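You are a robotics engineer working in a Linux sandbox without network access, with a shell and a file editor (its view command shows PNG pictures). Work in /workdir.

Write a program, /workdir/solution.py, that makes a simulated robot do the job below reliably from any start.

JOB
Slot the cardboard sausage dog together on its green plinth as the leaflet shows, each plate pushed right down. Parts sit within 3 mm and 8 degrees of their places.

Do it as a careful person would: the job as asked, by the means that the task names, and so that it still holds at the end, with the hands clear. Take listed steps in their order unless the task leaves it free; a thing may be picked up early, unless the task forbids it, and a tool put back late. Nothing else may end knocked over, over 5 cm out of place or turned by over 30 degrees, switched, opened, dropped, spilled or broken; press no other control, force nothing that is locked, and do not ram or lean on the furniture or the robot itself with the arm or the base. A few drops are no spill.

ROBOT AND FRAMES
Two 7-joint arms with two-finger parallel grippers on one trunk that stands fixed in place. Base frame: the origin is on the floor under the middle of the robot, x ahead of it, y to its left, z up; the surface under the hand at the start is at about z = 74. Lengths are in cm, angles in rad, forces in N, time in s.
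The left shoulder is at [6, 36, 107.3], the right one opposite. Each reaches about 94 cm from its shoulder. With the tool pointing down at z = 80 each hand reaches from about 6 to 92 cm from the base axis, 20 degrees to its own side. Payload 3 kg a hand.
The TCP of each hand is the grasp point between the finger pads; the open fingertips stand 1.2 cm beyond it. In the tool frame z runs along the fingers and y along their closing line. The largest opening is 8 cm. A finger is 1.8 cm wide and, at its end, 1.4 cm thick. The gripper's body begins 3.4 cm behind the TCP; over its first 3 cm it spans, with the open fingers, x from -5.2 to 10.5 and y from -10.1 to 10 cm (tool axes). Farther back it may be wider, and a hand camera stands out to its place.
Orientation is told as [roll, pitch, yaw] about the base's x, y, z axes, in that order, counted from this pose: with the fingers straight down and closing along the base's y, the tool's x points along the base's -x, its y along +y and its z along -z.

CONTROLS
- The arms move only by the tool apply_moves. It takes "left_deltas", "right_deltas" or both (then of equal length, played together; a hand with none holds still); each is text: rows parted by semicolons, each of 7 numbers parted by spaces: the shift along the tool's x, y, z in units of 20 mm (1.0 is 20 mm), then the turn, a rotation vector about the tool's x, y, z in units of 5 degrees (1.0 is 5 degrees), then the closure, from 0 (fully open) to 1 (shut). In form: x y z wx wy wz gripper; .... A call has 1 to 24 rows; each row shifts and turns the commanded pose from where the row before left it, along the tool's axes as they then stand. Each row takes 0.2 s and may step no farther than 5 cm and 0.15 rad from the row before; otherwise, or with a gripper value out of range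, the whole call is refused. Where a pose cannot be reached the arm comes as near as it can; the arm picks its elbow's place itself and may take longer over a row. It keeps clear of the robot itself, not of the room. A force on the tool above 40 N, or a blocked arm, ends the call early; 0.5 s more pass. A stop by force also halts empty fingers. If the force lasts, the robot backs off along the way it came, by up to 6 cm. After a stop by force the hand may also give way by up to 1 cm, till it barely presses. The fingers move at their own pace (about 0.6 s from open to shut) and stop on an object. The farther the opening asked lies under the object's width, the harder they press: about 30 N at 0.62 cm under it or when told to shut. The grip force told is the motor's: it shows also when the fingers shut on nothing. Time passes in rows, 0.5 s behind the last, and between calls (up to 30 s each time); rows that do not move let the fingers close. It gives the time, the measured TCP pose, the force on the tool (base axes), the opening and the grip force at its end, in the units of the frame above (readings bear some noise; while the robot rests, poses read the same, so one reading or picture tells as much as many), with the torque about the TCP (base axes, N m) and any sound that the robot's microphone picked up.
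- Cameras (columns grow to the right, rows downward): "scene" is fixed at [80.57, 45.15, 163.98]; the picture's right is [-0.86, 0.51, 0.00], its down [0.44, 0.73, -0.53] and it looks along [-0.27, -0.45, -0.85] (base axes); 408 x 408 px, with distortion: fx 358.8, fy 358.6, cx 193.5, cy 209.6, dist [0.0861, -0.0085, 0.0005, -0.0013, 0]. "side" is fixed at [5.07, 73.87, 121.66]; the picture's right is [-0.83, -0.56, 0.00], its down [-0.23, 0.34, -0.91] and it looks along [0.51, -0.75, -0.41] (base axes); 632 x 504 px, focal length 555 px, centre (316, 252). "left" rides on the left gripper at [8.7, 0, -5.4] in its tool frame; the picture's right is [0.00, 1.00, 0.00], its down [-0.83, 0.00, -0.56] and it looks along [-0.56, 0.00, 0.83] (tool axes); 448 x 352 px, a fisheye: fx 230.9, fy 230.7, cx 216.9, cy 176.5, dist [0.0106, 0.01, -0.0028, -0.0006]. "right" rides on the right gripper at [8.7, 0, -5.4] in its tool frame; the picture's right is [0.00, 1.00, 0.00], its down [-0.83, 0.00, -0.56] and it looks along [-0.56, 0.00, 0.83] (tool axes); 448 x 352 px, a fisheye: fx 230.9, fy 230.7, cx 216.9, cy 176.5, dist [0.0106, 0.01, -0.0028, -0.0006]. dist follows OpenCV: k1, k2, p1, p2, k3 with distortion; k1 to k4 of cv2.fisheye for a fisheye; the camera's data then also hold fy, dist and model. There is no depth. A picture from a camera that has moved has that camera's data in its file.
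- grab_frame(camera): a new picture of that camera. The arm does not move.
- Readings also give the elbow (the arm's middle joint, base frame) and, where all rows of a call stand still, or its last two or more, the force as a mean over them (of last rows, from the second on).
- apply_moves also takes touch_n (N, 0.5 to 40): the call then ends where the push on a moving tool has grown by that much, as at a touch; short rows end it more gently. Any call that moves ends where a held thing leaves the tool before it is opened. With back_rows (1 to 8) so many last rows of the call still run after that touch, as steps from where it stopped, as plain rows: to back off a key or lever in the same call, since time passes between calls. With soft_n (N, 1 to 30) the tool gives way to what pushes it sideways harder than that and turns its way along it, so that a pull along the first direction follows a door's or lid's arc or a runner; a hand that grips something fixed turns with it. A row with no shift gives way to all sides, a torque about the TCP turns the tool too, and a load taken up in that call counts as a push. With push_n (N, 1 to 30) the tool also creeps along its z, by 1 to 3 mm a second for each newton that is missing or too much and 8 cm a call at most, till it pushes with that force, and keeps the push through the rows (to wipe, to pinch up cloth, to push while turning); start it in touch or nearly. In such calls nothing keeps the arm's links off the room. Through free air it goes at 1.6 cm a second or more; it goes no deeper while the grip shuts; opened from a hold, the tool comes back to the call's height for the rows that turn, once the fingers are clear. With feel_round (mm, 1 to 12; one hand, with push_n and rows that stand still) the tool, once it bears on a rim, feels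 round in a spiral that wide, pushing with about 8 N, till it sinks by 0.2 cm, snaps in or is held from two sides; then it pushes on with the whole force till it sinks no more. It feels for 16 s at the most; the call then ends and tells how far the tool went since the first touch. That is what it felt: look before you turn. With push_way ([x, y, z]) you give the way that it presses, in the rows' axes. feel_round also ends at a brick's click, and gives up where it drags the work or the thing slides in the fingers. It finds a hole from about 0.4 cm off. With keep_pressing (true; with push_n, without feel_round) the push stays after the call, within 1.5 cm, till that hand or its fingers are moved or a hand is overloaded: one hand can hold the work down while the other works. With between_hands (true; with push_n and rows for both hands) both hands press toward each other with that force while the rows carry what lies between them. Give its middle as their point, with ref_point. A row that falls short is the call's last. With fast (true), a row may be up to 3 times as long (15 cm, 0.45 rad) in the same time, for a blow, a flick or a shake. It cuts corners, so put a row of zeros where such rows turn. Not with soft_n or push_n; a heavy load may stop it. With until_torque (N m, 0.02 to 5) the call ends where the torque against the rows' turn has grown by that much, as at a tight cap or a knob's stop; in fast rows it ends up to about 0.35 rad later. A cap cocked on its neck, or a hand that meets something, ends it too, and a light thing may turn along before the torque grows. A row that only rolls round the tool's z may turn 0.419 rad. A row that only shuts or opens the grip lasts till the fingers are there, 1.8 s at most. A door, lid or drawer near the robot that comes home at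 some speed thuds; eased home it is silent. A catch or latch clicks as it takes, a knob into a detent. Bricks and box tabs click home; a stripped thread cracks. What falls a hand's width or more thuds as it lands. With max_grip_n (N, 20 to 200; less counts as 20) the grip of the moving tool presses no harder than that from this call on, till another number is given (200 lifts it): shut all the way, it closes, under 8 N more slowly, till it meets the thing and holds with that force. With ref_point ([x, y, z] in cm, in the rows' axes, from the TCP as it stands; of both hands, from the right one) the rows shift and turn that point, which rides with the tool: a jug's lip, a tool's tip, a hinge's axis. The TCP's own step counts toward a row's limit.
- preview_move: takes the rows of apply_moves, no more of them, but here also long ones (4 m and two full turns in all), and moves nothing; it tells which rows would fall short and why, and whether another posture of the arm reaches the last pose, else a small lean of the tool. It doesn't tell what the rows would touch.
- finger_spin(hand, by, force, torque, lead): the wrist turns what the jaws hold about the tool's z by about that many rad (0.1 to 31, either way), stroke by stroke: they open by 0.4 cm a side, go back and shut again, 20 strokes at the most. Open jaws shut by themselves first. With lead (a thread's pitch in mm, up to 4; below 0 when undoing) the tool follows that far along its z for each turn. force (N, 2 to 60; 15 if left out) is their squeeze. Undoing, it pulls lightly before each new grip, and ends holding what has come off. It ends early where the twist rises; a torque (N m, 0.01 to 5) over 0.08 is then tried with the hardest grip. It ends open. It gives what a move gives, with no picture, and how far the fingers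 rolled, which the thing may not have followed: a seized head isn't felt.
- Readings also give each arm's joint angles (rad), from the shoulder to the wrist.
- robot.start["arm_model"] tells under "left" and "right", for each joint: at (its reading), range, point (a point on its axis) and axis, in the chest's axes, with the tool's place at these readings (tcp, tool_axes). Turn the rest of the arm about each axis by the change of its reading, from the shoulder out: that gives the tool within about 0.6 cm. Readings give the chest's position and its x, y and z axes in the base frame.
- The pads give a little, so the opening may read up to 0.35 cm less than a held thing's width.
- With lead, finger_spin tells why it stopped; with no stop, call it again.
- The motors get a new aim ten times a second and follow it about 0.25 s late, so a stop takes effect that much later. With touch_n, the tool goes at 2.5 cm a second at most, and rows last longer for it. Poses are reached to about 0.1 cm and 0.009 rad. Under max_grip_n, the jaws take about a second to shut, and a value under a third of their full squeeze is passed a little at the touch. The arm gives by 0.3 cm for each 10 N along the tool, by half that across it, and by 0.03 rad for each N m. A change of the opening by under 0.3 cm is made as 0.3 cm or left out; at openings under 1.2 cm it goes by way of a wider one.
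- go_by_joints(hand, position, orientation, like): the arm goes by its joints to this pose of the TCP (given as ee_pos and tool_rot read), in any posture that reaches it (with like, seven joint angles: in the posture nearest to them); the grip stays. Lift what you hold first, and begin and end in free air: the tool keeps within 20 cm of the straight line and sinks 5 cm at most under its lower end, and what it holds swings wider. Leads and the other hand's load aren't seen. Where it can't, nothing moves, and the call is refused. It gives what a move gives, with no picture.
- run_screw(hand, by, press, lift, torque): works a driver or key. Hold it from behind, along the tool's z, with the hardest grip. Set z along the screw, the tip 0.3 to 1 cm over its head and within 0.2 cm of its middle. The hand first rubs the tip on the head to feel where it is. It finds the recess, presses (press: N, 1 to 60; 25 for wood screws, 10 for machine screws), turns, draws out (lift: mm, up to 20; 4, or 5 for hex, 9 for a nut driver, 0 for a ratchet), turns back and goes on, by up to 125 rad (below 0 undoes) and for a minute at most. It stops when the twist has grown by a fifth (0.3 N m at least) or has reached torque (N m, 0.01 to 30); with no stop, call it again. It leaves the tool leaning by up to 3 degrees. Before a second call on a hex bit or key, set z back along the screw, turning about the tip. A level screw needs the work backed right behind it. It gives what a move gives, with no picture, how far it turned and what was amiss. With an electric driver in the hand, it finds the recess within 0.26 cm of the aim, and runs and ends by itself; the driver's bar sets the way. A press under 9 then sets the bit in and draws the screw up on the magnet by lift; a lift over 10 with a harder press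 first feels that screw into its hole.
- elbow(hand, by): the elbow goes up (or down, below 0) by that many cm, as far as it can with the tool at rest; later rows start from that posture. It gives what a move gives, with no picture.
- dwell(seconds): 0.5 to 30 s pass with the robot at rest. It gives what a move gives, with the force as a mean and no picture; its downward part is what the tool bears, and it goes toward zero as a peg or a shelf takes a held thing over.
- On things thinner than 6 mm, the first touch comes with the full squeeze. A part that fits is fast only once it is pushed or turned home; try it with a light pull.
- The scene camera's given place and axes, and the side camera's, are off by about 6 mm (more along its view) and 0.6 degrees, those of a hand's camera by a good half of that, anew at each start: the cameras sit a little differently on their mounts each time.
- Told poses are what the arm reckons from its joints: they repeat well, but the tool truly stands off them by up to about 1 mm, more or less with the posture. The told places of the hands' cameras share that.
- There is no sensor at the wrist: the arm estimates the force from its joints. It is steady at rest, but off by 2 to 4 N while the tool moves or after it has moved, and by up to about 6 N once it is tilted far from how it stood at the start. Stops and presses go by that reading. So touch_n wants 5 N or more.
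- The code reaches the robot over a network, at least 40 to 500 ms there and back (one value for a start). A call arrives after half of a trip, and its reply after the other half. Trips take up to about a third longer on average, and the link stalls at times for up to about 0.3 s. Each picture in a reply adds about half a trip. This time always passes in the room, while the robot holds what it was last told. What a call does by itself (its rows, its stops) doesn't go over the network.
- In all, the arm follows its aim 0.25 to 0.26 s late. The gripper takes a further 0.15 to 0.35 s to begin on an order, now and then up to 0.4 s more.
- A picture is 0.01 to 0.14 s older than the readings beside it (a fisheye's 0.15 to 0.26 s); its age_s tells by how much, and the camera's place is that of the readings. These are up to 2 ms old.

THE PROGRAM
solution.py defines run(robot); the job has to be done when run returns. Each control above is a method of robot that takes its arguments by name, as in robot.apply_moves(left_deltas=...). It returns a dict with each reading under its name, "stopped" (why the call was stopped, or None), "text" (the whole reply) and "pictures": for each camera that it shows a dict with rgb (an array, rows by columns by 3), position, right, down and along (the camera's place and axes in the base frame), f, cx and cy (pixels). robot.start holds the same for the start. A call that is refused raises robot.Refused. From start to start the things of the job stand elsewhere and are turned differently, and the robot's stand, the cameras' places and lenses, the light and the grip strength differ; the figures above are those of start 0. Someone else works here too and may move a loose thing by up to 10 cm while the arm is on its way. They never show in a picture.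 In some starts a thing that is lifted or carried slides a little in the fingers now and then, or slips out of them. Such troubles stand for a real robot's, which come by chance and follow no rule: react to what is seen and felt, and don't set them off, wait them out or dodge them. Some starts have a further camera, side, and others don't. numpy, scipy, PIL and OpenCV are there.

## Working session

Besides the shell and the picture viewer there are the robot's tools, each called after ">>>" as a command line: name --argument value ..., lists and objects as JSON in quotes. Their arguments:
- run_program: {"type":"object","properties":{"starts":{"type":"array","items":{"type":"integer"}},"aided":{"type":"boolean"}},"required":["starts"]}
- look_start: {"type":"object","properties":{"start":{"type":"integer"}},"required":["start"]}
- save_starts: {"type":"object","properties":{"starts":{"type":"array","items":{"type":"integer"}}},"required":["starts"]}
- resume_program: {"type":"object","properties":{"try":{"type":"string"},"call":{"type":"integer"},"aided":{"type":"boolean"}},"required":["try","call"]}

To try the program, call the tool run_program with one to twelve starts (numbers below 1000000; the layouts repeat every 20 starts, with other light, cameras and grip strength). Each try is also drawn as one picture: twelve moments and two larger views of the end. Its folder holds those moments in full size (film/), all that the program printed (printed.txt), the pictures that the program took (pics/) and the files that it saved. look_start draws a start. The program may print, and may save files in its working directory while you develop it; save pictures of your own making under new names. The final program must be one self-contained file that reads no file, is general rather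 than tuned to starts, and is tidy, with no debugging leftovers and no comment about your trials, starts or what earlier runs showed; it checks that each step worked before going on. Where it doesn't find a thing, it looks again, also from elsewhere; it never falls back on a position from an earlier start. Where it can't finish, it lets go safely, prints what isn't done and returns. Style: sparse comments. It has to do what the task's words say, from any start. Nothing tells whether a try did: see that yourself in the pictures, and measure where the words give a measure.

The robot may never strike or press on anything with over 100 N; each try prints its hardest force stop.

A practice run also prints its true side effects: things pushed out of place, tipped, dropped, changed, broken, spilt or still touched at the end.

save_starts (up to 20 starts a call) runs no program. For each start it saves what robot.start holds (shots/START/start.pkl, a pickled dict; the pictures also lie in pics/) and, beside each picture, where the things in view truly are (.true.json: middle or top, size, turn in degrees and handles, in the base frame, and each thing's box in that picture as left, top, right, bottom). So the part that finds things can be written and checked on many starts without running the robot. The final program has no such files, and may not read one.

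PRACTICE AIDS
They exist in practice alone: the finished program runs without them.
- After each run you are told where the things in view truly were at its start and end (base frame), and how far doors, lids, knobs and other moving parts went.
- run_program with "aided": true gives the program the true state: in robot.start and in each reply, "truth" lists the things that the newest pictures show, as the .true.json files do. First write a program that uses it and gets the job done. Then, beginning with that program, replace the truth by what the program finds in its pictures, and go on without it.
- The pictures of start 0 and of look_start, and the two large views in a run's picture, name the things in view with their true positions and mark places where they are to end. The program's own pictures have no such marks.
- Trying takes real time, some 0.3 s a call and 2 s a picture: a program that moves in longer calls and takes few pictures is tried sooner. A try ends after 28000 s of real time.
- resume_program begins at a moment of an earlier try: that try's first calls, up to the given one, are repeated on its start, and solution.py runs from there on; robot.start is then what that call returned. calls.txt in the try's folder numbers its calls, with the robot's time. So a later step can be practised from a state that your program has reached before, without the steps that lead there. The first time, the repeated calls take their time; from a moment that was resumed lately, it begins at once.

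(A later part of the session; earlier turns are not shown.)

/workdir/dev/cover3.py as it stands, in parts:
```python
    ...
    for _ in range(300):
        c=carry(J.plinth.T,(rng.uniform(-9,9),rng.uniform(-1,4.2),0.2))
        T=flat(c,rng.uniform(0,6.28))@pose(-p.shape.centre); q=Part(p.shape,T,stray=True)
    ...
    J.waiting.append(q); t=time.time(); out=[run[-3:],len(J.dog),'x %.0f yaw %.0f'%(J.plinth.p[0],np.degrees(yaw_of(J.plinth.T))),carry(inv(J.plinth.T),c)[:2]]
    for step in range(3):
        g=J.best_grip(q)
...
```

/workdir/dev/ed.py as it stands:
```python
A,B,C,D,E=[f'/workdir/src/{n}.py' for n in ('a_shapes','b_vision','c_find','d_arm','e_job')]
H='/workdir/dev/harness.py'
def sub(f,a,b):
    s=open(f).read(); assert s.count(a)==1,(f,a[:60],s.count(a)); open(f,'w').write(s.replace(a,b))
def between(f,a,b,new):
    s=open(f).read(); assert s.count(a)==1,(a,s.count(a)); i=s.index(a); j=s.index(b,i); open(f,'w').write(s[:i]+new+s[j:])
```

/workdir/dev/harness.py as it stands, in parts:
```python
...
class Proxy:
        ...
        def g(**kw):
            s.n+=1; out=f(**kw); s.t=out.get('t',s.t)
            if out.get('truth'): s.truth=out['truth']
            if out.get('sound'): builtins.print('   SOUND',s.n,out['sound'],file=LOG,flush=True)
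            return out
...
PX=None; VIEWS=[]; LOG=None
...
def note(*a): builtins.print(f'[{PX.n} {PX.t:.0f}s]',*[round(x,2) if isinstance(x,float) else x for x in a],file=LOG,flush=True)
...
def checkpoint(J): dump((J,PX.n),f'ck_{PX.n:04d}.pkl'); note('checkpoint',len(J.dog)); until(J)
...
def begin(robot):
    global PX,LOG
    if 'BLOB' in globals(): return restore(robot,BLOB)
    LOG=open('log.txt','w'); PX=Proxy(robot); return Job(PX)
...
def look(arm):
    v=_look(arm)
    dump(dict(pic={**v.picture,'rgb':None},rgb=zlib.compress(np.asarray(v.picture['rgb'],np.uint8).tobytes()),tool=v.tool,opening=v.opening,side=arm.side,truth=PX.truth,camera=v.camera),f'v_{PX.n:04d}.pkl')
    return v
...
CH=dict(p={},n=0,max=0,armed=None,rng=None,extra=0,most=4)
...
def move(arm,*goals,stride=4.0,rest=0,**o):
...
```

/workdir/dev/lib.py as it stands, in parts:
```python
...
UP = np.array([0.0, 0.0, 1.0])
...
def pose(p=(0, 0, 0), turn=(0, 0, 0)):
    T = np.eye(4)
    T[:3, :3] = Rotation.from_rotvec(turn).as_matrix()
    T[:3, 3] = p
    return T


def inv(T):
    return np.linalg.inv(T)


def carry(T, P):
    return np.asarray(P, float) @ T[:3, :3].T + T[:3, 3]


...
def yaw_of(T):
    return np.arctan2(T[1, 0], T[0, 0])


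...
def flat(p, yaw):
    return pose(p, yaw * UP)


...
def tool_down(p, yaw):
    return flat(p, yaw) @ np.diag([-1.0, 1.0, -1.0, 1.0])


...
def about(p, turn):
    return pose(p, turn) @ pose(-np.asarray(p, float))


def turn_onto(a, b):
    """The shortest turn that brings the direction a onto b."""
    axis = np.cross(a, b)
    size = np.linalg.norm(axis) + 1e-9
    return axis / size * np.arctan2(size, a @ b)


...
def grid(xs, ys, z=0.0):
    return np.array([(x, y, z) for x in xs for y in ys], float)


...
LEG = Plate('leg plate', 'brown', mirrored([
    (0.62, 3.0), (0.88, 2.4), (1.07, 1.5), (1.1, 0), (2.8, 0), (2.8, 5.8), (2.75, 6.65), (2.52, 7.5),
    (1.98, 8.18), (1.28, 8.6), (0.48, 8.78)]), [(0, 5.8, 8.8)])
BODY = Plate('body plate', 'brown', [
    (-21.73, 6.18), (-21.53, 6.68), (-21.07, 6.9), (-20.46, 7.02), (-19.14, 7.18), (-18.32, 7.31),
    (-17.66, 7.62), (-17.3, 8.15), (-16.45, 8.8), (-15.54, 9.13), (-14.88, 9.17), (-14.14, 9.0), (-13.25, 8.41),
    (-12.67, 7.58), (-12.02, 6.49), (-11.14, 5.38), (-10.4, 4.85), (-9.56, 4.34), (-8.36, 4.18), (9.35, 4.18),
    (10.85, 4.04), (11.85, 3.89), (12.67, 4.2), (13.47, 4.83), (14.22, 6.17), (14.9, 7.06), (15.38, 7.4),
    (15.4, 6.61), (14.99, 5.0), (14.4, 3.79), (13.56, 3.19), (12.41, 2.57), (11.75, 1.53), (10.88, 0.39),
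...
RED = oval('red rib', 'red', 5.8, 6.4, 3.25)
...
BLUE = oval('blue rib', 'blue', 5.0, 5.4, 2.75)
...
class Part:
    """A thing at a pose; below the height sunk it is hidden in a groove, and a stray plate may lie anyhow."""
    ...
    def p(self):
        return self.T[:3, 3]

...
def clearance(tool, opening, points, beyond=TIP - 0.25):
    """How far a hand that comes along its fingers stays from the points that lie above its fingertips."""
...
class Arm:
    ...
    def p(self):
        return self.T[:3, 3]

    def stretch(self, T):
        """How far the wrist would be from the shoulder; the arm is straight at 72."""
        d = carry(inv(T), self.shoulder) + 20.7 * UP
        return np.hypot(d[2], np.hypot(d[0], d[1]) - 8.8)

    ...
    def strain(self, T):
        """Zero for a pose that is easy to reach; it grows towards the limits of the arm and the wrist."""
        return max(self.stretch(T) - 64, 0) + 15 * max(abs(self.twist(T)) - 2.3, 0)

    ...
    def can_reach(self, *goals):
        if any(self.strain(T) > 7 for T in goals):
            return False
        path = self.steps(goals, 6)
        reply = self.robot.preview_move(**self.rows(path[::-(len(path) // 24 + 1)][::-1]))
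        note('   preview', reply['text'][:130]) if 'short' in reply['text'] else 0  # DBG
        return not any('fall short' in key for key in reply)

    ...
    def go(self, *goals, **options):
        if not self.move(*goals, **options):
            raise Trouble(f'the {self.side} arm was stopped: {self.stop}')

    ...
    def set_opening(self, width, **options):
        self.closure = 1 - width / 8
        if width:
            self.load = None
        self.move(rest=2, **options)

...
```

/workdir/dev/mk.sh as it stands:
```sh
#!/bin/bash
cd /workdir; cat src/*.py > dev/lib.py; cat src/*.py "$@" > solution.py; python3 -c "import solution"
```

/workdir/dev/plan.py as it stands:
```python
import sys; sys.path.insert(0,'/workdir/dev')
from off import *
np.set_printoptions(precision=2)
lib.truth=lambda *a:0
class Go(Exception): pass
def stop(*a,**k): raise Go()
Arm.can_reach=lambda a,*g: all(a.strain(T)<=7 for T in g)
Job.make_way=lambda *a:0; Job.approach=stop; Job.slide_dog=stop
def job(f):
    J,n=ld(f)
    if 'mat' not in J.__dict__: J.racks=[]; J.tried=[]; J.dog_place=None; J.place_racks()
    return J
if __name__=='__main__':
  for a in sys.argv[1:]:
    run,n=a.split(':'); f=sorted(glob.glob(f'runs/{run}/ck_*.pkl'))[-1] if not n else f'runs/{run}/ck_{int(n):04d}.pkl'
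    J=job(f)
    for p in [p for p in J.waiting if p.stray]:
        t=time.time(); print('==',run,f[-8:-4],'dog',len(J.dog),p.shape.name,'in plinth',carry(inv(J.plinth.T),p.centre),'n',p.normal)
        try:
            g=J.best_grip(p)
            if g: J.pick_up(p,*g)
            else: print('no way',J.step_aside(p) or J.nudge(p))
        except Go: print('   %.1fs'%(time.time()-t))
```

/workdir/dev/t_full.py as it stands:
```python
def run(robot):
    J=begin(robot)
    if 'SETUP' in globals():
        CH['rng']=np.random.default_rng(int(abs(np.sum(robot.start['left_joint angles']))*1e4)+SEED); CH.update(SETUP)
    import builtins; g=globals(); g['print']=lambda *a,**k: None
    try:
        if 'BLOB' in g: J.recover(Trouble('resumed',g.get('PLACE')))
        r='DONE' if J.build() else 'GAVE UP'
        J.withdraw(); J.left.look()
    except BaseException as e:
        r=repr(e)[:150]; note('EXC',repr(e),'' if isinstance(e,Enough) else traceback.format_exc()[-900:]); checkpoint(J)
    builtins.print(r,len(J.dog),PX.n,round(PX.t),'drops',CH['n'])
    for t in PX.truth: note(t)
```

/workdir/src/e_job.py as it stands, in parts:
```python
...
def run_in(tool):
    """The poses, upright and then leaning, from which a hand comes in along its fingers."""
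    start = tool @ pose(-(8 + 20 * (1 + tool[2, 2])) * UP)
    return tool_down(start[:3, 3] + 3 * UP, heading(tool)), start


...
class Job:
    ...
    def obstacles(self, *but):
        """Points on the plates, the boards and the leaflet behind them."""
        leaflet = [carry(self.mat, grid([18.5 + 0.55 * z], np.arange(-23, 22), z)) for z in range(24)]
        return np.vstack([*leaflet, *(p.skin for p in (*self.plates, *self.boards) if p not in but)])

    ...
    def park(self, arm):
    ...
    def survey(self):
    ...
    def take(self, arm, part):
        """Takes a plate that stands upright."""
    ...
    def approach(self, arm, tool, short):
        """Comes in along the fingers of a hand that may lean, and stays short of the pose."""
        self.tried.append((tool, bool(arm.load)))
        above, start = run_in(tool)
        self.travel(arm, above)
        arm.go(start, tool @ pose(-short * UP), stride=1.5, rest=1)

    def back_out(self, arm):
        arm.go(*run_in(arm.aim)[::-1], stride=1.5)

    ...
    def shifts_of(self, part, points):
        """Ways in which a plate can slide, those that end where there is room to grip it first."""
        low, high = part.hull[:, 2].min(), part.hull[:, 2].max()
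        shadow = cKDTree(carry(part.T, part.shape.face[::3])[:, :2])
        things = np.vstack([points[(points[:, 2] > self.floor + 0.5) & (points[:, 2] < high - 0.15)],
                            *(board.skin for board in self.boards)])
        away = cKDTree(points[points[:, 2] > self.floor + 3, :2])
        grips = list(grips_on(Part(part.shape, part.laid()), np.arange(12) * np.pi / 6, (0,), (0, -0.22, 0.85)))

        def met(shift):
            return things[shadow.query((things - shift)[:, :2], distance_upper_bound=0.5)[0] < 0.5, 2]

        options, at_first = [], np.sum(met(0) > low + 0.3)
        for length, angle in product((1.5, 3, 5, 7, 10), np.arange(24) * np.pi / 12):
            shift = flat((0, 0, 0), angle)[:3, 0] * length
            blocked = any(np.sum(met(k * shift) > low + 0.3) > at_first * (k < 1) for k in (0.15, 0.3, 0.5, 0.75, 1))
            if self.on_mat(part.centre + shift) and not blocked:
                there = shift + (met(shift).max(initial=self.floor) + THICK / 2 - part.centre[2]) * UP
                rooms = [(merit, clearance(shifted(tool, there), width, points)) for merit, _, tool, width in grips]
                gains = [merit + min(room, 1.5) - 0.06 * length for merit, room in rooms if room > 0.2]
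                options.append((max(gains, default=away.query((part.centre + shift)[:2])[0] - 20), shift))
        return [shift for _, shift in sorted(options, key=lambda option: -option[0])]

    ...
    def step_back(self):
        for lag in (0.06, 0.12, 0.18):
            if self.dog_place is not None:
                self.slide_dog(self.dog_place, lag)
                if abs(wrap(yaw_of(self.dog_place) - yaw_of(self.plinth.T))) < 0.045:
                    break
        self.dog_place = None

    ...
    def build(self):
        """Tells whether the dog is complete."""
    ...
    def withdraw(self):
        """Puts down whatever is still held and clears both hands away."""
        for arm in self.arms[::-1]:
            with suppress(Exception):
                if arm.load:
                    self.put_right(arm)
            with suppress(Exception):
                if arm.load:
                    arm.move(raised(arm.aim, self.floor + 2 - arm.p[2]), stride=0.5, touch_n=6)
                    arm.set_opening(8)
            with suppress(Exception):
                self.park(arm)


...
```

```bash
cd /workdir; PYTHONPATH=dev python3 - <<'EOF'
from ed import *
sub(E,'''        away = cKDTree(points[points[:, 2] > self.floor + 3, :2])
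''','''        tall = points[points[:, 2] > self.floor + 3]
''')
sub(E,'''                options.append((max(gains, default=away.query((part.centre + shift)[:2])[0] - 20), shift))
''','''                crowding = np.exp(-np.sum((tall - part.centre - shift)[:, :2] ** 2, 1) / 18).sum()
                options.append((max(gains, default=-10 - crowding), shift))
''')
EOF
dev/mk.sh; sed -i 's/for step in range(3)/for step in range(5)/; s/rng.uniform(-1,4.2)/rng.uniform(-1.2,2)/' dev/cover3.py; (timeout 240 python3 dev/cover3.py 1 > /tmp/c1.txt 2>&1 &  timeout 240 python3 dev/cover3.py 2 > /tmp/c2.txt 2>&1; wait); cat /tmp/c1.txt /tmp/c2.txt
```

```text
303 6 x 63 yaw -92 [-3.39  0.15] turn [ 0. -0.] 45 nudge->[-3.44  1.65] nudge->[-1.85 -0.89] GRIP left 0.92 strain 0.0 34s
306 6 x 61 yaw -52 [-1.63  0.56] turn [-6.  6.] -15 nudge->[-0.73 -0.64] nudge->[ 0.45 -1.56] nudge->[ 1.65 -0.66] nudge->[1.47 0.83] 63s
313 8 x 70 yaw -65 [ 0.69 -0.14] GRIP left 0.92 strain 0.0 2s
319 5 x 62 yaw -92 [-0.84 -0.77] nudge->[ 0.6  -0.34] nudge->[1.31 0.98] turn [-3.  6.] 30 nudge->[0.52 2.26] GRIP left 0.75 strain 0.0 41s
303 9 x 63 yaw -92 [-4.28  1.2 ] turn [ 0. -0.] 45 nudge->[-4.97 -0.13] nudge->[-5.78  1.14] nudge->[-6.47 -0.19] nudge->[-7.28  1.07] 67s
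306 4 x 61 yaw -52 [-0.27  1.94] turn [-3.  6.] 0 nudge->[1.12 1.36] turn [0. 3.] 15 GRIP left 0.92 strain 0.0 18s
304 7 x 61 yaw -116 [-3.63  1.41] turn [0. 3.] 60 nudge->[-2.97  0.06] nudge->[-1.55 -0.43] nudge->[-2.21  0.92] turn [0. 0.] 15 64s
308 4 x 66 yaw -93 [1.8  1.13] turn [-3.  9.] 60 GRIP left 0.92 strain 1.5 4s
311 9 x 64 yaw -99 [-4.05  0.9 ] turn [-3.  6.] 45 nudge->[-4.21 -0.59] turn [0. 0.] -30 nudge->[-4.05  0.9 ] turn [0. 0.] 30 40s
315 3 x 66 yaw -90 [-1.39  0.83] turn [-6.  9.] 30 nudge->[-2.88 -1.78] GRIP left 0.75 strain 0.0 16s
318 9 x 71 yaw -106 [-1.95 -0.6 ] nudge->[-2.73  0.68] turn [-3.  6.] 30 turn [-3.  6.] 60 nudge->[-4.01 -0.1 ] turn [3. 3.] 15 67s
301 7 x 63 yaw -93 [0.2  1.65] turn [-3.  9.] 45 GRIP left 0.75 strain 0.0 4s
```

```bash
cd /workdir; PYTHONPATH=dev python3 - <<'EOF'
from ed import *
sub(E,'''            with suppress(Exception):
                self.park(arm)
''','''        with suppress(Exception):
            self.step_back()
        for arm in self.arms[::-1]:
            with suppress(Exception):
                self.park(arm)
''')
EOF
grep -n "def withdraw" -A20 src/e_job.py
cat > dev/t_plinth.py <<'EOF'

CASES={(64.2,1.5):(RED,-3,3.0),(61.5,7.3):(RED,2,2.6),(70.6,5.3):(RED,0,3.2),(61.0,-4.3):(BLUE,-2,-2.8),
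       (60.8,9.2):(BLUE,3,3.0),(69.3,-1.3):(RED,3,-2.4),(64.8,9.7):(RED,1,1.0),(67.4,8.5):(BLUE,0,3.0)}
def plant(J,shape,x,y):
    part=min((p for p in J.waiting if p.shape is shape),key=lambda p:p.p[1]); arm=J.right
    J.take(arm,part); spot=carry(J.plinth.T,(x,y,0)); options=[]
    for side in (1,-1):
        tool=tool_down((0,0,0),0); normal=side*(tool@part.held)[:3,2]
        fall=turn_onto(normal,UP); tilt=0.6*fall/np.linalg.norm(fall); tool=pose(turn=tilt)@tool
        hull=carry(tool@part.held,part.shape.hull)
        lying=Part(part.shape,about(hull[hull[:,2].argmin()],fall-tilt)@tool@part.held); origin=lying.centre
        while clearance(tool,8,grid(range(-12,13),range(-12,13),origin[2]-0.6),9)<0.15: origin[2]-=0.2
        for a in (0,np.pi):
            W=flat(spot+0.7*UP,yaw_of(J.plinth.T)+np.pi/2+a)@pose(-origin)
            options.append((min(clearance(W@tool,3.5,J.obstacles()),1)-arm.strain(W@tool)-0.01*arm.stretch(W@tool),W@tool))
    options.sort(key=lambda o:-o[0])
    goal=next((o[1] for o in options if arm.can_reach(*run_in(o[1]),o[1])),options[0][1])
    J.approach(arm,goal,5); arm.move(goal,stride=0.5,touch_n=6); arm.set_opening(3.4)
    arm.go(arm.aim@pose(-3*UP),stride=0.7); J.back_out(arm); arm.look(); J.tried.clear()
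    for t in PX.truth:
        if shape.name in t['name']: note('planted?',carry(inv(J.plinth.T),t['centre']),t['tilt'])
def run(robot):
    J=begin(robot); g=globals(); g['print']=lambda *a,**k: None
    try:
        J.survey()
        case=next((v for k,v in CASES.items() if np.linalg.norm(J.plinth.p[:2]-k)<0.6),None)
        if case:
            plant(J,*case); g['UNTIL']=6 if case[0] is RED else 10; CH['most']=5
        else:
            CH['rng']=np.random.default_rng(int(abs(np.sum(robot.start['left_joint angles']))*1e4)+7)
            CH.update(p={None:0.25,BODY:0.5,LEG:0.3},max=2,stop=True,most=4)
        r='DONE' if J.build() else 'GAVE UP'
        J.withdraw(); J.left.look()
    except BaseException as e:
        r=repr(e)[:150]; note('EXC',repr(e),'' if isinstance(e,Enough) else traceback.format_exc()[-900:]); g['UNTIL']=99; checkpoint(J)
    builtins.print(r,len(J.dog),PX.n,round(PX.t),'drops',CH['n'])
EOF
dev/mk.sh dev/harness.py dev/t_plinth.py
```

```text
1097:    def withdraw(self):
1098-        """Puts down whatever is still held and clears both hands away."""
1099-        for arm in self.arms[::-1]:
1100-            with suppress(Exception):
1101-                if arm.load:
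1102-                    self.put_right(arm)
1103-            with suppress(Exception):
1104-                if arm.load:
1105-                    arm.move(raised(arm.aim, self.floor + 2 - arm.p[2]), stride=0.5, touch_n=6)
1106-                    arm.set_opening(8)
1107-        with suppress(Exception):
1108-            self.step_back()
1109-        for arm in self.arms[::-1]:
1110-            with suppress(Exception):
1111-                self.park(arm)
1112-
1113-
1114-def run(robot):
1115-    job = Job(robot)
1116-    done = job.build()
1117-    job.withdraw()
```

>>> run_program --starts '[400,404,405,406,407,410,412,414,501,503,508,513]' --aided true

```text
start 400: the program ran to its end; ended at 2328 s after 862 calls; force stops 0; side effects: none; picture: runs/044_start400/film.png
truly, at the start (base frame, cm): green plinth middle [64.2, 1.5, 75.3], turned -90.0 degrees; body plate middle [49.2, 3.5, 79.8], turned -90.0 degrees; leg plate middle [69.6, 36.9, 79.4], turned -90.0 degrees; leg plate middle [69.9, -21.1, 79.4], turned -90.0 degrees; red rib middle [62.3, 28.1, 78.2], turned -90.0 degrees; yellow rib middle [54.9, 28.0, 77.9], turned -90.0 degrees; red rib middle [62.5, -29.9, 78.2], turned -90.0 degrees; yellow rib middle [55.1, -30.0, 77.9], turned -90.0 degrees; blue rib middle [47.7, -21.2, 77.7], turned -90.0 degrees; yellow rib middle [47.7, -30.0, 77.9], turned -90.0 degrees; blue rib middle [55.1, -21.2, 77.7], turned -90.0 degrees; green collar middle [62.2, 36.9, 78.4], turned -90.0 degrees; head plate middle [69.7, 28.1, 77.7], turned -90.0 degrees; muzzle plate middle [47.5, 28.0, 77.0], turned -90.0 degrees; nose plate middle [47.4, 36.8, 76.5], turned -90.0 degrees; ear plate middle [54.8, 36.8, 78.2], turned -90.0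 degrees
truly, at the end (base frame, cm): green plinth middle [61.3, 6.2, 75.3], turned -48.0 degrees; body plate middle [59.2, 8.4, 83.4], turned -48.0 degrees; leg plate middle [54.9, 13.3, 79.4], turned 42.0 degrees; leg plate middle [67.6, -1.1, 79.4], turned -138.0 degrees; red rib middle [56.5, 11.5, 81.0], turned 41.0 degrees; yellow rib middle [58.1, 9.7, 81.0], turned 41.0 degrees; red rib middle [61.7, 6.3, 76.2], turned 179.0 degrees; yellow rib middle [55.2, -30.0, 77.9], turned -90.0 degrees; blue rib middle [47.8, -21.2, 77.7], turned -90.0 degrees; yellow rib middle [47.8, -30.0, 77.9], turned -90.0 degrees; blue rib middle [55.2, -21.2, 77.7], turned -90.0 degrees; green collar middle [62.2, 36.9, 78.4], turned -90.0 degrees; head plate middle [69.6, 28.1, 77.7], turned -90.0 degrees; muzzle plate middle [47.4, 28.0, 77.0], turned -90.0 degrees; nose plate middle [47.4, 36.8, 76.5], turned -90.0 degrees; ear plate middle [54.8, 36.8, 78.2], turned -90.0 degrees
Enough('stuck') 5 862 2327 drops 0

start 404: the program ran to its end; ended at 702 s after 333 calls; force stops 1, the hardest at 40 N; side effects: none; picture: runs/044_start404/film.png
truly, at the start (base frame, cm): green plinth middle [61.5, 7.3, 75.3], turned 80.0 degrees; body plate middle [47.2, 4.4, 79.8], turned -91.0 degrees; leg plate middle [68.2, 37.4, 79.4], turned -91.0 degrees; leg plate middle [67.5, -20.6, 79.4], turned -91.0 degrees; red rib middle [60.7, 28.7, 78.2], turned -91.0 degrees; yellow rib middle [53.3, 28.8, 77.9], turned -91.0 degrees; red rib middle [60.0, -29.3, 78.2], turned -91.0 degrees; yellow rib middle [52.6, -29.2, 77.9], turned -91.0 degrees; blue rib middle [45.3, -20.3, 77.7], turned -91.0 degrees; yellow rib middle [45.2, -29.1, 77.9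], turned -91.0 degrees; blue rib middle [52.7, -20.4, 77.7], turned -91.0 degrees; green collar middle [60.8, 37.5, 78.4], turned -91.0 degrees; head plate middle [68.1, 28.6, 77.7], turned -91.0 degrees; muzzle plate middle [45.9, 28.9, 77.0], turned -91.0 degrees; nose plate middle [46.0, 37.7, 76.5], turned -91.0 degrees; ear plate middle [53.4, 37.6, 78.2], turned -91.0 degrees
truly, at the end (base frame, cm): green plinth middle [58.3, 9.0, 75.3], turned 138.0 degrees; body plate middle [56.0, 11.1, 83.4], turned -42.0 degrees; leg plate middle [51.2, 15.4, 79.4], turned 48.0 degrees; leg plate middle [65.5, 2.6, 79.4], turned -132.0 degrees; red rib middle [53.0, 13.9, 81.0], turned 48.0 degrees; yellow rib middle [54.7, 12.3, 81.0], turned 48.0 degrees; red rib middle [59.4, 8.1, 76.2], turned 171.0 degrees; yellow rib middle [52.6, -29.2, 77.9], turned -91.0 degrees; blue rib middle [45.3, -20.3, 77.7], turned -91.0 degrees; yellow rib middle [45.2, -29.1, 77.9], turned -91.0 degrees; blue rib middle [52.7, -20.4, 77.7], turned -91.0 degrees; green collar middle [60.9, 37.5, 78.4], turned -91.0 degrees; head plate middle [68.1, 28.6, 77.7], turned -91.0 degrees; muzzle plate middle [45.9, 28.9, 77.0], turned -91.0 degrees; nose plate middle [46.1, 37.7, 76.5], turned -91.0 degrees; ear plate middle [53.5, 37.6, 78.2], turned -91.0 degrees
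Enough('stuck') 5 333 702 drops 0

start 405: the program ran to its end; ended at 1161 s after 499 calls; force stops 1, the hardest at 40 N; side effects: none; picture: runs/044_start405/film.png
truly, at the start (base frame, cm): green plinth middle [70.6, 5.3, 75.3], turned -89.0 degrees; body plate middle [55.5, 7.2, 79.8], turned -89.0 degrees; leg plate middle [75.5, 40.8, 79.4], turned -89.0 degrees; leg plate middle [76.6, -17.2, 79.4], turned -89.0 degrees; red rib middle [68.3, 31.9, 78.2], turned -89.0 degrees; yellow rib middle [60.9, 31.8, 77.9], turned -89.0 degrees; red rib middle [69.3, -26.1, 78.2], turned -89.0 degrees; yellow rib middle [61.9, -26.2, 77.9], turned -89.0 degrees; blue rib middle [54.4, -17.6, 77.7], turned -89.0 degrees; yellow rib middle [54.5, -26.4, 77.9], turned -89.0 degrees; blue rib middle [61.8, -17.4, 77.7], turned -89.0 degrees; green collar middle [68.1, 40.7, 78.4], turned -89.0 degrees; head plate middle [75.7, 32.0, 77.7], turned -89.0 degrees; muzzle plate middle [53.5, 31.6, 77.0], turned -89.0 degrees; nose plate middle [53.3, 40.4, 76.5], turned -89.0 degrees; ear plate middle [60.7, 40.6, 78.2], turned -89.0 degrees
truly, at the end (base frame, cm): green plinth middle [65.1, 17.3, 75.3], turned -26.0 degrees; body plate middle [62.3, 18.6, 83.4], turned -26.0 degrees; leg plate middle [56.5, 21.5, 79.4], turned 64.0 degrees; leg plate middle [73.7, 13.1, 79.4], turned -117.0 degrees; red rib middle [58.6, 20.4, 81.0], turned 64.0 degrees; yellow rib middle [60.8, 19.4, 81.0], turned 64.0 degrees; red rib middle [65.8, 17.4, 76.2], turned -131.0 degrees; yellow rib middle [62.0, -26.2, 77.9], turned -89.0 degrees; blue rib middle [54.5, -17.5, 77.7], turned -89.0 degrees; yellow rib middle [54.6, -26.3, 77.9],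 turned -89.0 degrees; blue rib middle [61.9, -17.4, 77.7], turned -89.0 degrees; green collar middle [68.1, 40.7, 78.4], turned -89.0 degrees; head plate middle [75.7, 32.0, 77.7], turned -89.0 degrees; muzzle plate middle [53.5, 31.6, 77.0], turned -89.0 degrees; nose plate middle [53.3, 40.4, 76.5], turned -89.0 degrees; ear plate middle [60.7, 40.6, 78.2], turned -89.0 degrees
Enough('stuck') 5 499 1160 drops 0

start 406: the program ran to its end; ended at 506 s after 275 calls; force stops 0; side effects: none; picture: runs/044_start406/film.png
truly, at the start (base frame, cm): green plinth middle [61.0, -4.3, 75.3], turned -52.0 degrees; body plate middle [45.7, 0.4, 79.8], turned -88.0 degrees; leg plate middle [64.8, 34.6, 79.4], turned -88.0 degrees; leg plate middle [67.3, -23.4, 79.4], turned -88.0 degrees; red rib middle [57.8, 25.5, 78.2], turned -88.0 degrees; yellow rib middle [50.4, 25.2, 77.9], turned -88.0 degrees; red rib middle [60.3, -32.5, 78.2], turned -88.0 degrees; yellow rib middle [52.9, -32.8, 77.9], turned -88.0 degrees; blue rib middle [45.1, -24.3, 77.7], turned -88.0 degrees; yellow rib middle [45.5, -33.1, 77.9], turned -88.0 degrees; blue rib middle [52.5, -24.0, 77.7], turned -88.0 degrees; green collar middle [57.5, 34.3, 78.4], turned -88.0 degrees; head plate middle [65.2, 25.8, 77.7], turned -88.0 degrees; muzzle plate middle [43.0, 24.9, 77.0], turned -88.0 degrees; nose plate middle [42.7, 33.6, 76.5], turned -88.0 degrees; ear plate middle [50.1, 34.0, 78.2], turned -88.0 degrees
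truly, at the end (base frame, cm): green plinth middle [60.9, -4.4, 75.3], turned -52.0 degrees; body plate middle [58.9, -2.0, 83.4], turned -52.0 degrees; leg plate middle [54.9, 3.1, 79.4], turned 38.0 degrees; leg plate middle [66.8, -12.0, 79.4], turned -142.0 degrees; red rib middle [56.4, 1.2, 81.0], turned 38.0 degrees; yellow rib middle [63.8, -8.2, 81.0], turned 38.0 degrees; red rib middle [59.4, -2.6, 81.0], turned -142.0 degrees; yellow rib middle [60.8, -4.4, 81.0], turned -142.0 degrees; blue rib middle [58.5, -3.9, 76.2], turned 43.0 degrees; yellow rib middle [57.9, -0.6, 81.0], turned -142.0 degrees; blue rib middle [62.3, -6.3, 81.0], turned -142.0 degrees; green collar middle [57.5, 34.3, 78.4], turned -88.0 degrees; head plate middle [65.3, 25.8, 77.7], turned -88.0 degrees; muzzle plate middle [43.1, 24.9, 77.0], turned -88.0 degrees; nose plate middle [42.8, 33.7, 76.5], turned -88.0 degrees; ear plate middle [50.2, 34.0, 78.2], turned -88.0 degrees
Enough('stuck') 9 275 506 drops 0

start 407: the program ran to its end; ended at 1569 s after 672 calls; force stops 0; side effects: none; picture: runs/044_start407/film.png
truly, at the start (base frame, cm): green plinth middle [60.8, 9.2, 75.3], turned -92.0 degrees; body plate middle [45.9, 12.0, 79.8], turned -92.0 degrees; leg plate middle [67.9, 44.4, 79.4], turned -92.0 degrees; leg plate middle [65.4, -13.6, 79.4], turned -92.0 degrees; red rib middle [60.1, 35.9, 78.2], turned -92.0 degrees; yellow rib middle [52.7, 36.2, 77.9], turned -92.0 degrees; red rib middle [57.7, -22.1, 78.2], turned -92.0 degrees; yellow rib middle [50.3, -21.7, 77.9], turned -92.0 degrees; blue rib middle [43.3, -12.6, 77.7], turned -92.0 degrees; yellow rib middle [42.9, -21.4, 77.9], turned -92.0 degrees; blue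 rib middle [50.7, -13.0, 77.7], turned -92.0 degrees; green collar middle [60.5, 44.7, 78.4], turned -92.0 degrees; head plate middle [67.5, 35.6, 77.7], turned -92.0 degrees; muzzle plate middle [45.3, 36.5, 77.0], turned -92.0 degrees; nose plate middle [45.7, 45.3, 76.5], turned -92.0 degrees; ear plate middle [53.1, 45.0, 78.2], turned -92.0 degrees
truly, at the end (base frame, cm): green plinth middle [55.7, 17.7, 75.3], turned -61.0 degrees; body plate middle [54.2, 20.4, 83.4], turned -61.0 degrees; leg plate middle [51.0, 26.1, 79.4], turned 30.0 degrees; leg plate middle [60.4, 9.3, 79.4], turned -151.0 degrees; red rib middle [52.2, 24.0, 81.0], turned 30.0 degrees; yellow rib middle [53.4, 21.9, 81.0], turned 29.0 degrees; red rib middle [54.6, 19.8, 81.0], turned -152.0 degrees; yellow rib middle [58.1, 13.5, 81.0], turned -152.0 degrees; blue rib middle [56.9, 15.6, 81.0], turned -153.0 degrees; yellow rib middle [55.7, 17.7, 81.0], turned -153.0 degrees; blue rib middle [57.8, 14.6, 76.2], turned -13.0 degrees; green collar middle [60.5, 44.6, 78.4], turned -93.0 degrees; head plate middle [67.5, 35.5, 77.7], turned -93.0 degrees; muzzle plate middle [45.3, 36.5, 77.0], turned -93.0 degrees; nose plate middle [45.8, 45.3, 76.5], turned -93.0 degrees; ear plate middle [53.1, 45.0, 78.2], turned -93.0 degrees
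Enough('stuck') 9 672 1569 drops 0

start 410: the program ran to its end; ended at 1056 s after 492 calls; force stops 0; side effects: none; picture: runs/044_start410/film.png
truly, at the start (base frame, cm): green plinth middle [69.3, -1.3, 75.3], turned -103.0 degrees; body plate middle [52.8, 3.2, 79.8], turned -85.0 degrees; leg plate middle [70.2, 38.2, 79.4], turned -85.0 degrees; leg plate middle [75.6, -19.5, 79.4], turned -85.0 degrees; red rib middle [63.6, 28.8, 78.2], turned -85.0 degrees; yellow rib middle [56.3, 28.1, 77.9], turned -85.0 degrees; red rib middle [69.0, -28.9, 78.2], turned -85.0 degrees; yellow rib middle [61.6, -29.6, 77.9], turned -85.0 degrees; blue rib middle [53.4, -21.6, 77.7], turned -85.0 degrees; yellow rib middle [54.3, -30.3, 77.9], turned -85.0 degrees; blue rib middle [60.8, -20.9, 77.7], turned -85.0 degrees; green collar middle [62.8, 37.6, 78.4], turned -85.0 degrees; head plate middle [71.0, 29.5, 77.7], turned -85.0 degrees; muzzle plate middle [48.9, 27.4, 77.0], turned -85.0 degrees; nose plate middle [48.1, 36.2, 76.5], turned -85.0 degrees; ear plate middle [55.4, 36.9, 78.2], turned -85.0 degrees
truly, at the end (base frame, cm): green plinth middle [60.4, 11.7, 75.3], turned -31.0 degrees; body plate middle [57.7, 13.3, 83.4], turned -30.0 degrees; leg plate middle [52.1, 16.5, 79.4], turned 60.0 degrees; leg plate middle [68.7, 6.9, 79.4], turned -121.0 degrees; red rib middle [54.2, 15.4, 81.0], turned 60.0 degrees; yellow rib middle [56.2, 14.1, 81.0], turned 59.0 degrees; red rib middle [64.7, 10.1, 76.2], turned -92.0 degrees; yellow rib middle [61.7, -29.6, 77.9], turned -85.0 degrees; blue rib middle [53.5, -21.5, 77.7], turned -85.0 degrees; yellow rib middle [54.3, -30.3, 77.9], turned -85.0 degrees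; blue rib middle [60.9, -20.9, 77.7], turned -85.0 degrees; green collar middle [62.8, 37.5, 78.4], turned -85.0 degrees; head plate middle [70.9, 29.5, 77.7], turned -85.0 degrees; muzzle plate middle [48.8, 27.4, 77.0], turned -85.0 degrees; nose plate middle [48.0, 36.2, 76.5], turned -85.0 degrees; ear plate middle [55.4, 36.9, 78.2], turned -85.0 degrees
Enough('stuck') 5 492 1056 drops 0

start 412: the program ran to its end; ended at 960 s after 457 calls; force stops 0; side effects: none; picture: runs/044_start412/film.png
truly, at the start (base frame, cm): green plinth middle [64.8, 9.7, 75.3], turned -80.0 degrees; body plate middle [51.4, 10.9, 79.8], turned -90.0 degrees; leg plate middle [71.7, 44.4, 79.4], turned -90.0 degrees; leg plate middle [72.2, -13.6, 79.4], turned -90.0 degrees; red rib middle [64.4, 35.5, 78.2], turned -90.0 degrees; yellow rib middle [57.0, 35.5, 77.9], turned -90.0 degrees; red rib middle [64.9, -22.5, 78.2], turned -90.0 degrees; yellow rib middle [57.5, -22.5, 77.9], turned -90.0 degrees; blue rib middle [50.0, -13.8, 77.7], turned -90.0 degrees; yellow rib middle [50.1, -22.6, 77.9], turned -90.0 degrees; blue rib middle [57.4, -13.7, 77.7], turned -90.0 degrees; green collar middle [64.3, 44.3, 78.4], turned -90.0 degrees; head plate middle [71.8, 35.6, 77.7], turned -90.0 degrees; muzzle plate middle [49.6, 35.4, 77.0], turned -90.0 degrees; nose plate middle [49.5, 44.2, 76.5], turned -90.0 degrees; ear plate middle [56.9, 44.3, 78.2], turned -90.0 degrees
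truly, at the end (base frame, cm): green plinth middle [61.7, 16.3, 75.3], turned -33.0 degrees; body plate middle [59.1, 18.0, 83.4], turned -33.0 degrees; leg plate middle [53.6, 21.5, 79.4], turned 57.0 degrees; leg plate middle [69.7, 11.2, 79.4], turned -123.0 degrees; red rib middle [55.6, 20.2, 81.0], turned 57.0 degrees; yellow rib middle [57.6, 18.9, 81.0], turned 57.0 degrees; red rib middle [62.4, 15.5, 76.2], turned -1.0 degrees; yellow rib middle [57.6, -22.5, 77.9], turned -90.0 degrees; blue rib middle [50.1, -13.8, 77.7], turned -90.0 degrees; yellow rib middle [50.1, -22.6, 77.9], turned -90.0 degrees; blue rib middle [57.5, -13.7, 77.7], turned -90.0 degrees; green collar middle [64.4, 44.2, 78.4], turned -90.0 degrees; head plate middle [71.9, 35.5, 77.7], turned -90.0 degrees; muzzle plate middle [49.7, 35.4, 77.0], turned -90.0 degrees; nose plate middle [49.6, 44.2, 76.5], turned -90.0 degrees; ear plate middle [57.0, 44.2, 78.2], turned -90.0 degrees
Enough('stuck') 5 457 960 drops 0

start 414: the program ran to its end; ended at 571 s after 315 calls; force stops 0; side effects: none; picture: runs/044_start414/film.png
truly, at the start (base frame, cm): green plinth middle [67.4, 8.5, 75.3], turned -87.0 degrees; body plate middle [51.1, 8.0, 79.8], turned -89.0 degrees; leg plate middle [71.1, 41.7, 79.4], turned -89.0 degrees; leg plate middle [72.2, -16.3, 79.4], turned -89.0 degrees; red rib middle [63.9, 32.8, 78.2], turned -89.0 degrees; yellow rib middle [56.5, 32.6, 77.9], turned -89.0 degrees; red rib middle [65.0, -25.2, 78.2], turned -89.0 degrees; yellow rib middle [57.6, -25.4, 77.9], turned -89.0 degrees; blue rib middle [50.0, -16.7, 77.7], turned -89.0 degrees; yellow rib middle [50.2, -25.5, 77.9], turned -89.0 degrees; blue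 rib middle [57.4, -16.6, 77.7], turned -89.0 degrees; green collar middle [63.7, 41.6, 78.4], turned -89.0 degrees; head plate middle [71.3, 32.9, 77.7], turned -89.0 degrees; muzzle plate middle [49.1, 32.5, 77.0], turned -89.0 degrees; nose plate middle [48.9, 41.3, 76.5], turned -89.0 degrees; ear plate middle [56.3, 41.4, 78.2], turned -89.0 degrees
truly, at the end (base frame, cm): green plinth middle [67.4, 5.5, 75.3], turned -87.0 degrees; body plate middle [67.2, 8.6, 83.4], turned -87.0 degrees; leg plate middle [66.9, 15.1, 79.4], turned 3.0 degrees; leg plate middle [67.9, -4.1, 79.4], turned -177.0 degrees; red rib middle [67.0, 12.7, 81.0], turned 3.0 degrees; yellow rib middle [67.1, 10.3, 81.0], turned 3.0 degrees; red rib middle [67.3, 7.9, 81.0], turned -177.0 degrees; yellow rib middle [67.4, 5.5, 81.0], turned -176.0 degrees; blue rib middle [70.4, 5.9, 76.2], turned -176.0 degrees; yellow rib middle [67.7, 0.7, 81.0], turned -177.0 degrees; blue rib middle [67.5, 3.1, 81.0], turned -177.0 degrees; green collar middle [63.8, 41.5, 78.4], turned -89.0 degrees; head plate middle [71.3, 32.9, 77.7], turned -89.0 degrees; muzzle plate middle [49.1, 32.5, 77.0], turned -89.0 degrees; nose plate middle [49.0, 41.3, 76.5], turned -89.0 degrees; ear plate middle [56.4, 41.4, 78.2], turned -89.0 degrees
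Enough('stuck') 9 315 571 drops 0

start 501: the program ran to its end; ended at 920 s after 531 calls; force stops 0; side effects: none; picture: runs/044_start501/film.png
truly, at the start (base frame, cm): green plinth middle [63.2, 3.3, 75.3], turned -93.0 degrees; body plate middle [48.4, 6.3, 79.8], turned -93.0 degrees; leg plate middle [70.9, 38.3, 79.4], turned -93.0 degrees; leg plate middle [67.5, -19.6, 79.4], turned -93.0 degrees; red rib middle [63.0, 30.0, 78.2], turned -93.0 degrees; yellow rib middle [55.6, 30.4, 77.9], turned -93.0 degrees; red rib middle [59.6, -27.9, 78.2], turned -93.0 degrees; yellow rib middle [52.2, -27.5, 77.9], turned -93.0 degrees; blue rib middle [45.3, -18.3, 77.7], turned -93.0 degrees; yellow rib middle [44.8, -27.1, 77.9], turned -93.0 degrees; blue rib middle [52.7, -18.7, 77.7], turned -93.0 degrees; green collar middle [63.5, 38.8, 78.4], turned -93.0 degrees; head plate middle [70.4, 29.5, 77.7], turned -93.0 degrees; muzzle plate middle [48.2, 30.8, 77.0], turned -93.0 degrees; nose plate middle [48.7, 39.6, 76.5], turned -93.0 degrees; ear plate middle [56.1, 39.2, 78.2], turned -93.0 degrees
truly, at the end (base frame, cm): green plinth middle [62.9, 2.4, 75.3], turned -94.0 degrees; body plate middle [63.1, 5.5, 83.4], turned -94.0 degrees; leg plate middle [63.6, 12.0, 79.4], turned -4.0 degrees; leg plate middle [62.2, -7.2, 79.4], turned 176.0 degrees; red rib middle [63.4, 9.5, 81.0], turned -4.0 degrees; yellow rib middle [63.2, 7.2, 81.0], turned -4.0 degrees; red rib middle [63.1, 4.8, 81.0], turned 176.0 degrees; yellow rib middle [62.5, -2.4, 81.0], turned 176.0 degrees; blue rib middle [62.4, -4.8, 81.0], turned 176.0 degrees; yellow rib middle [62.9, 2.4, 81.0], turned 176.0 degrees; blue rib middle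 [62.7, 0.0, 81.0], turned 176.0 degrees; green collar middle [63.8, 14.4, 82.8], turned -4.0 degrees; head plate middle [64.0, 17.1, 85.9], turned 0.0 degrees; muzzle plate middle [64.2, 20.3, 84.9], turned -4.0 degrees; nose plate middle [64.4, 22.7, 85.2], turned -4.0 degrees; ear plate middle [66.0, 17.1, 86.1], turned 95.0 degrees
Enough('all recovered') 15 531 920 drops 2

start 503: the program ran to its end; ended at 26 s after 19 calls; force stops 0; side effects: none; picture: runs/044_start503/film.png
truly, at the start (base frame, cm): green plinth middle [63.6, 6.9, 75.3], turned -91.0 degrees; body plate middle [48.7, 9.4, 79.8], turned -91.0 degrees; leg plate middle [70.1, 42.2, 79.4], turned -91.0 degrees; leg plate middle [68.7, -15.8, 79.4], turned -91.0 degrees; red rib middle [62.4, 33.6, 78.2], turned -91.0 degrees; yellow rib middle [55.0, 33.7, 77.9], turned -91.0 degrees; red rib middle [61.1, -24.4, 78.2], turned -91.0 degrees; yellow rib middle [53.7, -24.2, 77.9], turned -91.0 degrees; blue rib middle [46.5, -15.3, 77.7], turned -91.0 degrees; yellow rib middle [46.3, -24.1, 77.9], turned -91.0 degrees; blue rib middle [53.9, -15.4, 77.7], turned -91.0 degrees; green collar middle [62.7, 42.4, 78.4], turned -91.0 degrees; head plate middle [69.8, 33.4, 77.7], turned -91.0 degrees; muzzle plate middle [47.6, 33.9, 77.0], turned -91.0 degrees; nose plate middle [47.9, 42.7, 76.5], turned -91.0 degrees; ear plate middle [55.3, 42.5, 78.2], turned -91.0 degrees
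truly, at the end (base frame, cm): green plinth middle [68.2, 2.8, 75.3], turned -90.0 degrees; body plate middle [48.7, 9.4, 79.8], turned -91.0 degrees; leg plate middle [70.1, 42.2, 79.4], turned -91.0 degrees; leg plate middle [68.7, -15.8, 79.4], turned -91.0 degrees; red rib middle [62.4, 33.6, 78.2], turned -91.0 degrees; yellow rib middle [55.0, 33.7, 77.9], turned -91.0 degrees; red rib middle [61.1, -24.4, 78.2], turned -91.0 degrees; yellow rib middle [53.7, -24.2, 77.9], turned -91.0 degrees; blue rib middle [46.5, -15.3, 77.7], turned -91.0 degrees; yellow rib middle [46.3, -24.1, 77.9], turned -91.0 degrees; blue rib middle [53.9, -15.4, 77.7], turned -91.0 degrees; green collar middle [62.7, 42.4, 78.4], turned -91.0 degrees; head plate middle [69.8, 33.4, 77.7], turned -91.0 degrees; muzzle plate middle [47.6, 33.9, 77.0], turned -91.0 degrees; nose plate middle [47.9, 42.7, 76.5], turned -91.0 degrees; ear plate middle [55.3, 42.5, 78.2], turned -91.0 degrees
Trouble('the plinth is not where it was seen') 0 19 26 drops 0

start 508: the program ran to its end; ended at 1484 s after 660 calls; force stops 1, the hardest at 40 N; side effects: none; picture: runs/044_start508/film.png
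truly, at the start (base frame, cm): green plinth middle [65.9, -3.0, 75.3], turned -92.0 degrees; body plate middle [50.9, -0.3, 79.8], turned -92.0 degrees; leg plate middle [72.7, 32.2, 79.4], turned -92.0 degrees; leg plate middle [70.7, -25.7, 79.4], turned -92.0 degrees; red rib middle [65.0, 23.7, 78.2], turned -92.0 degrees; yellow rib middle [57.6, 24.0, 77.9], turned -92.0 degrees; red rib middle [63.0, -34.3, 78.2], turned -92.0 degrees; yellow rib middle [55.6, -34.0, 77.9], turned -92.0 degrees; blue rib middle [48.5, -25.0, 77.7], turned -92.0 degrees; yellow rib middle [48.2, -33.7, 77.9], turned -92.0 degrees; blue rib middle [55.9, -25.2, 77.7], turned -92.0 degrees; green collar middle [65.3, 32.5, 78.4], turned -92.0 degrees; head plate middle [72.4, 23.4, 77.7], turned -92.0 degrees; muzzle plate middle [50.2, 24.2, 77.0], turned -92.0 degrees; nose plate middle [50.5, 33.0, 76.5], turned -92.0 degrees; ear plate middle [57.9, 32.8, 78.2], turned -92.0 degrees
truly, at the end (base frame, cm): green plinth middle [65.7, -3.8, 75.3], turned -91.0 degrees; body plate middle [65.8, -0.7, 83.4], turned -91.0 degrees; leg plate middle [65.9, 5.8, 79.4], turned -1.0 degrees; leg plate middle [65.5, -13.4, 79.4], turned 179.0 degrees; red rib middle [65.9, 3.4, 81.0], turned 179.0 degrees; yellow rib middle [65.9, 1.0, 81.0], turned -1.0 degrees; red rib middle [65.8, -1.4, 81.0], turned 178.0 degrees; yellow rib middle [65.8, -3.8, 81.0], turned 178.0 degrees; blue rib middle [65.6, -11.0, 81.0], turned 179.0 degrees; yellow rib middle [65.6, -8.6, 81.0], turned 179.0 degrees; blue rib middle [65.7, -6.2, 81.0], turned 179.0 degrees; green collar middle [66.0, 8.2, 82.8], turned -1.0 degrees; head plate middle [51.1, 0.3, 77.9], turned -92.0 degrees; muzzle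 plate middle [50.3, 24.4, 77.0], turned -93.0 degrees; nose plate middle [50.7, 33.2, 76.5], turned -92.0 degrees; ear plate middle [58.1, 32.9, 78.2], turned -92.0 degrees
Enough('all recovered') 11 660 1484 drops 2

start 513: the program ran to its end; ended at 538 s after 277 calls; force stops 0; side effects: none; picture: runs/044_start513/film.png
truly, at the start (base frame, cm): green plinth middle [69.8, 9.3, 75.3], turned 106.0 degrees; body plate middle [53.9, 7.2, 79.8], turned -95.0 degrees; leg plate middle [77.3, 38.5, 79.4], turned -95.0 degrees; leg plate middle [72.2, -19.2, 79.4], turned -95.0 degrees; red rib middle [69.1, 30.4, 78.2], turned -95.0 degrees; yellow rib middle [61.8, 31.1, 77.9], turned -95.0 degrees; red rib middle [64.1, -27.4, 78.2], turned -95.0 degrees; yellow rib middle [56.7, -26.7, 77.9], turned -95.0 degrees; blue rib middle [50.1, -17.3, 77.7], turned -95.0 degrees; yellow rib middle [49.3, -26.1, 77.9], turned -95.0 degrees; blue rib middle [57.5, -17.9, 77.7], turned -95.0 degrees; green collar middle [69.9, 39.2, 78.4], turned -95.0 degrees; head plate middle [76.5, 29.8, 77.7], turned -95.0 degrees; muzzle plate middle [54.4, 31.7, 77.0], turned -95.0 degrees; nose plate middle [55.2, 40.5, 76.5], turned -95.0 degrees; ear plate middle [62.5, 39.8, 78.2], turned -95.0 degrees
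truly, at the end (base frame, cm): green plinth middle [69.7, 5.3, 75.3], turned 114.0 degrees; body plate middle [68.4, 8.1, 83.4], turned -66.0 degrees; leg plate middle [65.7, 14.0, 79.4], turned 24.0 degrees; leg plate middle [73.6, -3.5, 79.4], turned -156.0 degrees; red rib middle [66.7, 11.9, 81.0], turned 24.0 degrees; yellow rib middle [67.7, 9.6, 81.0], turned 24.0 degrees; red rib middle [68.7, 7.5, 81.0], turned -156.0 degrees; yellow rib middle [56.8, -26.7, 77.9], turned -95.0 degrees; blue rib middle [50.2, -17.3, 77.7], turned -95.0 degrees; yellow rib middle [53.5, 4.0, 78.1], turned 84.0 degrees; blue rib middle [57.6, -18.0, 77.7], turned -95.0 degrees; green collar middle [70.0, 39.1, 78.4], turned -95.0 degrees; head plate middle [76.6, 29.7, 77.7], turned -95.0 degrees; muzzle plate middle [54.5, 31.7, 77.0], turned -95.0 degrees; nose plate middle [55.3, 40.5, 76.5], turned -95.0 degrees; ear plate middle [62.6, 39.8, 78.2], turned -95.0 degrees
Enough('all recovered') 6 277 538 drops 2
```

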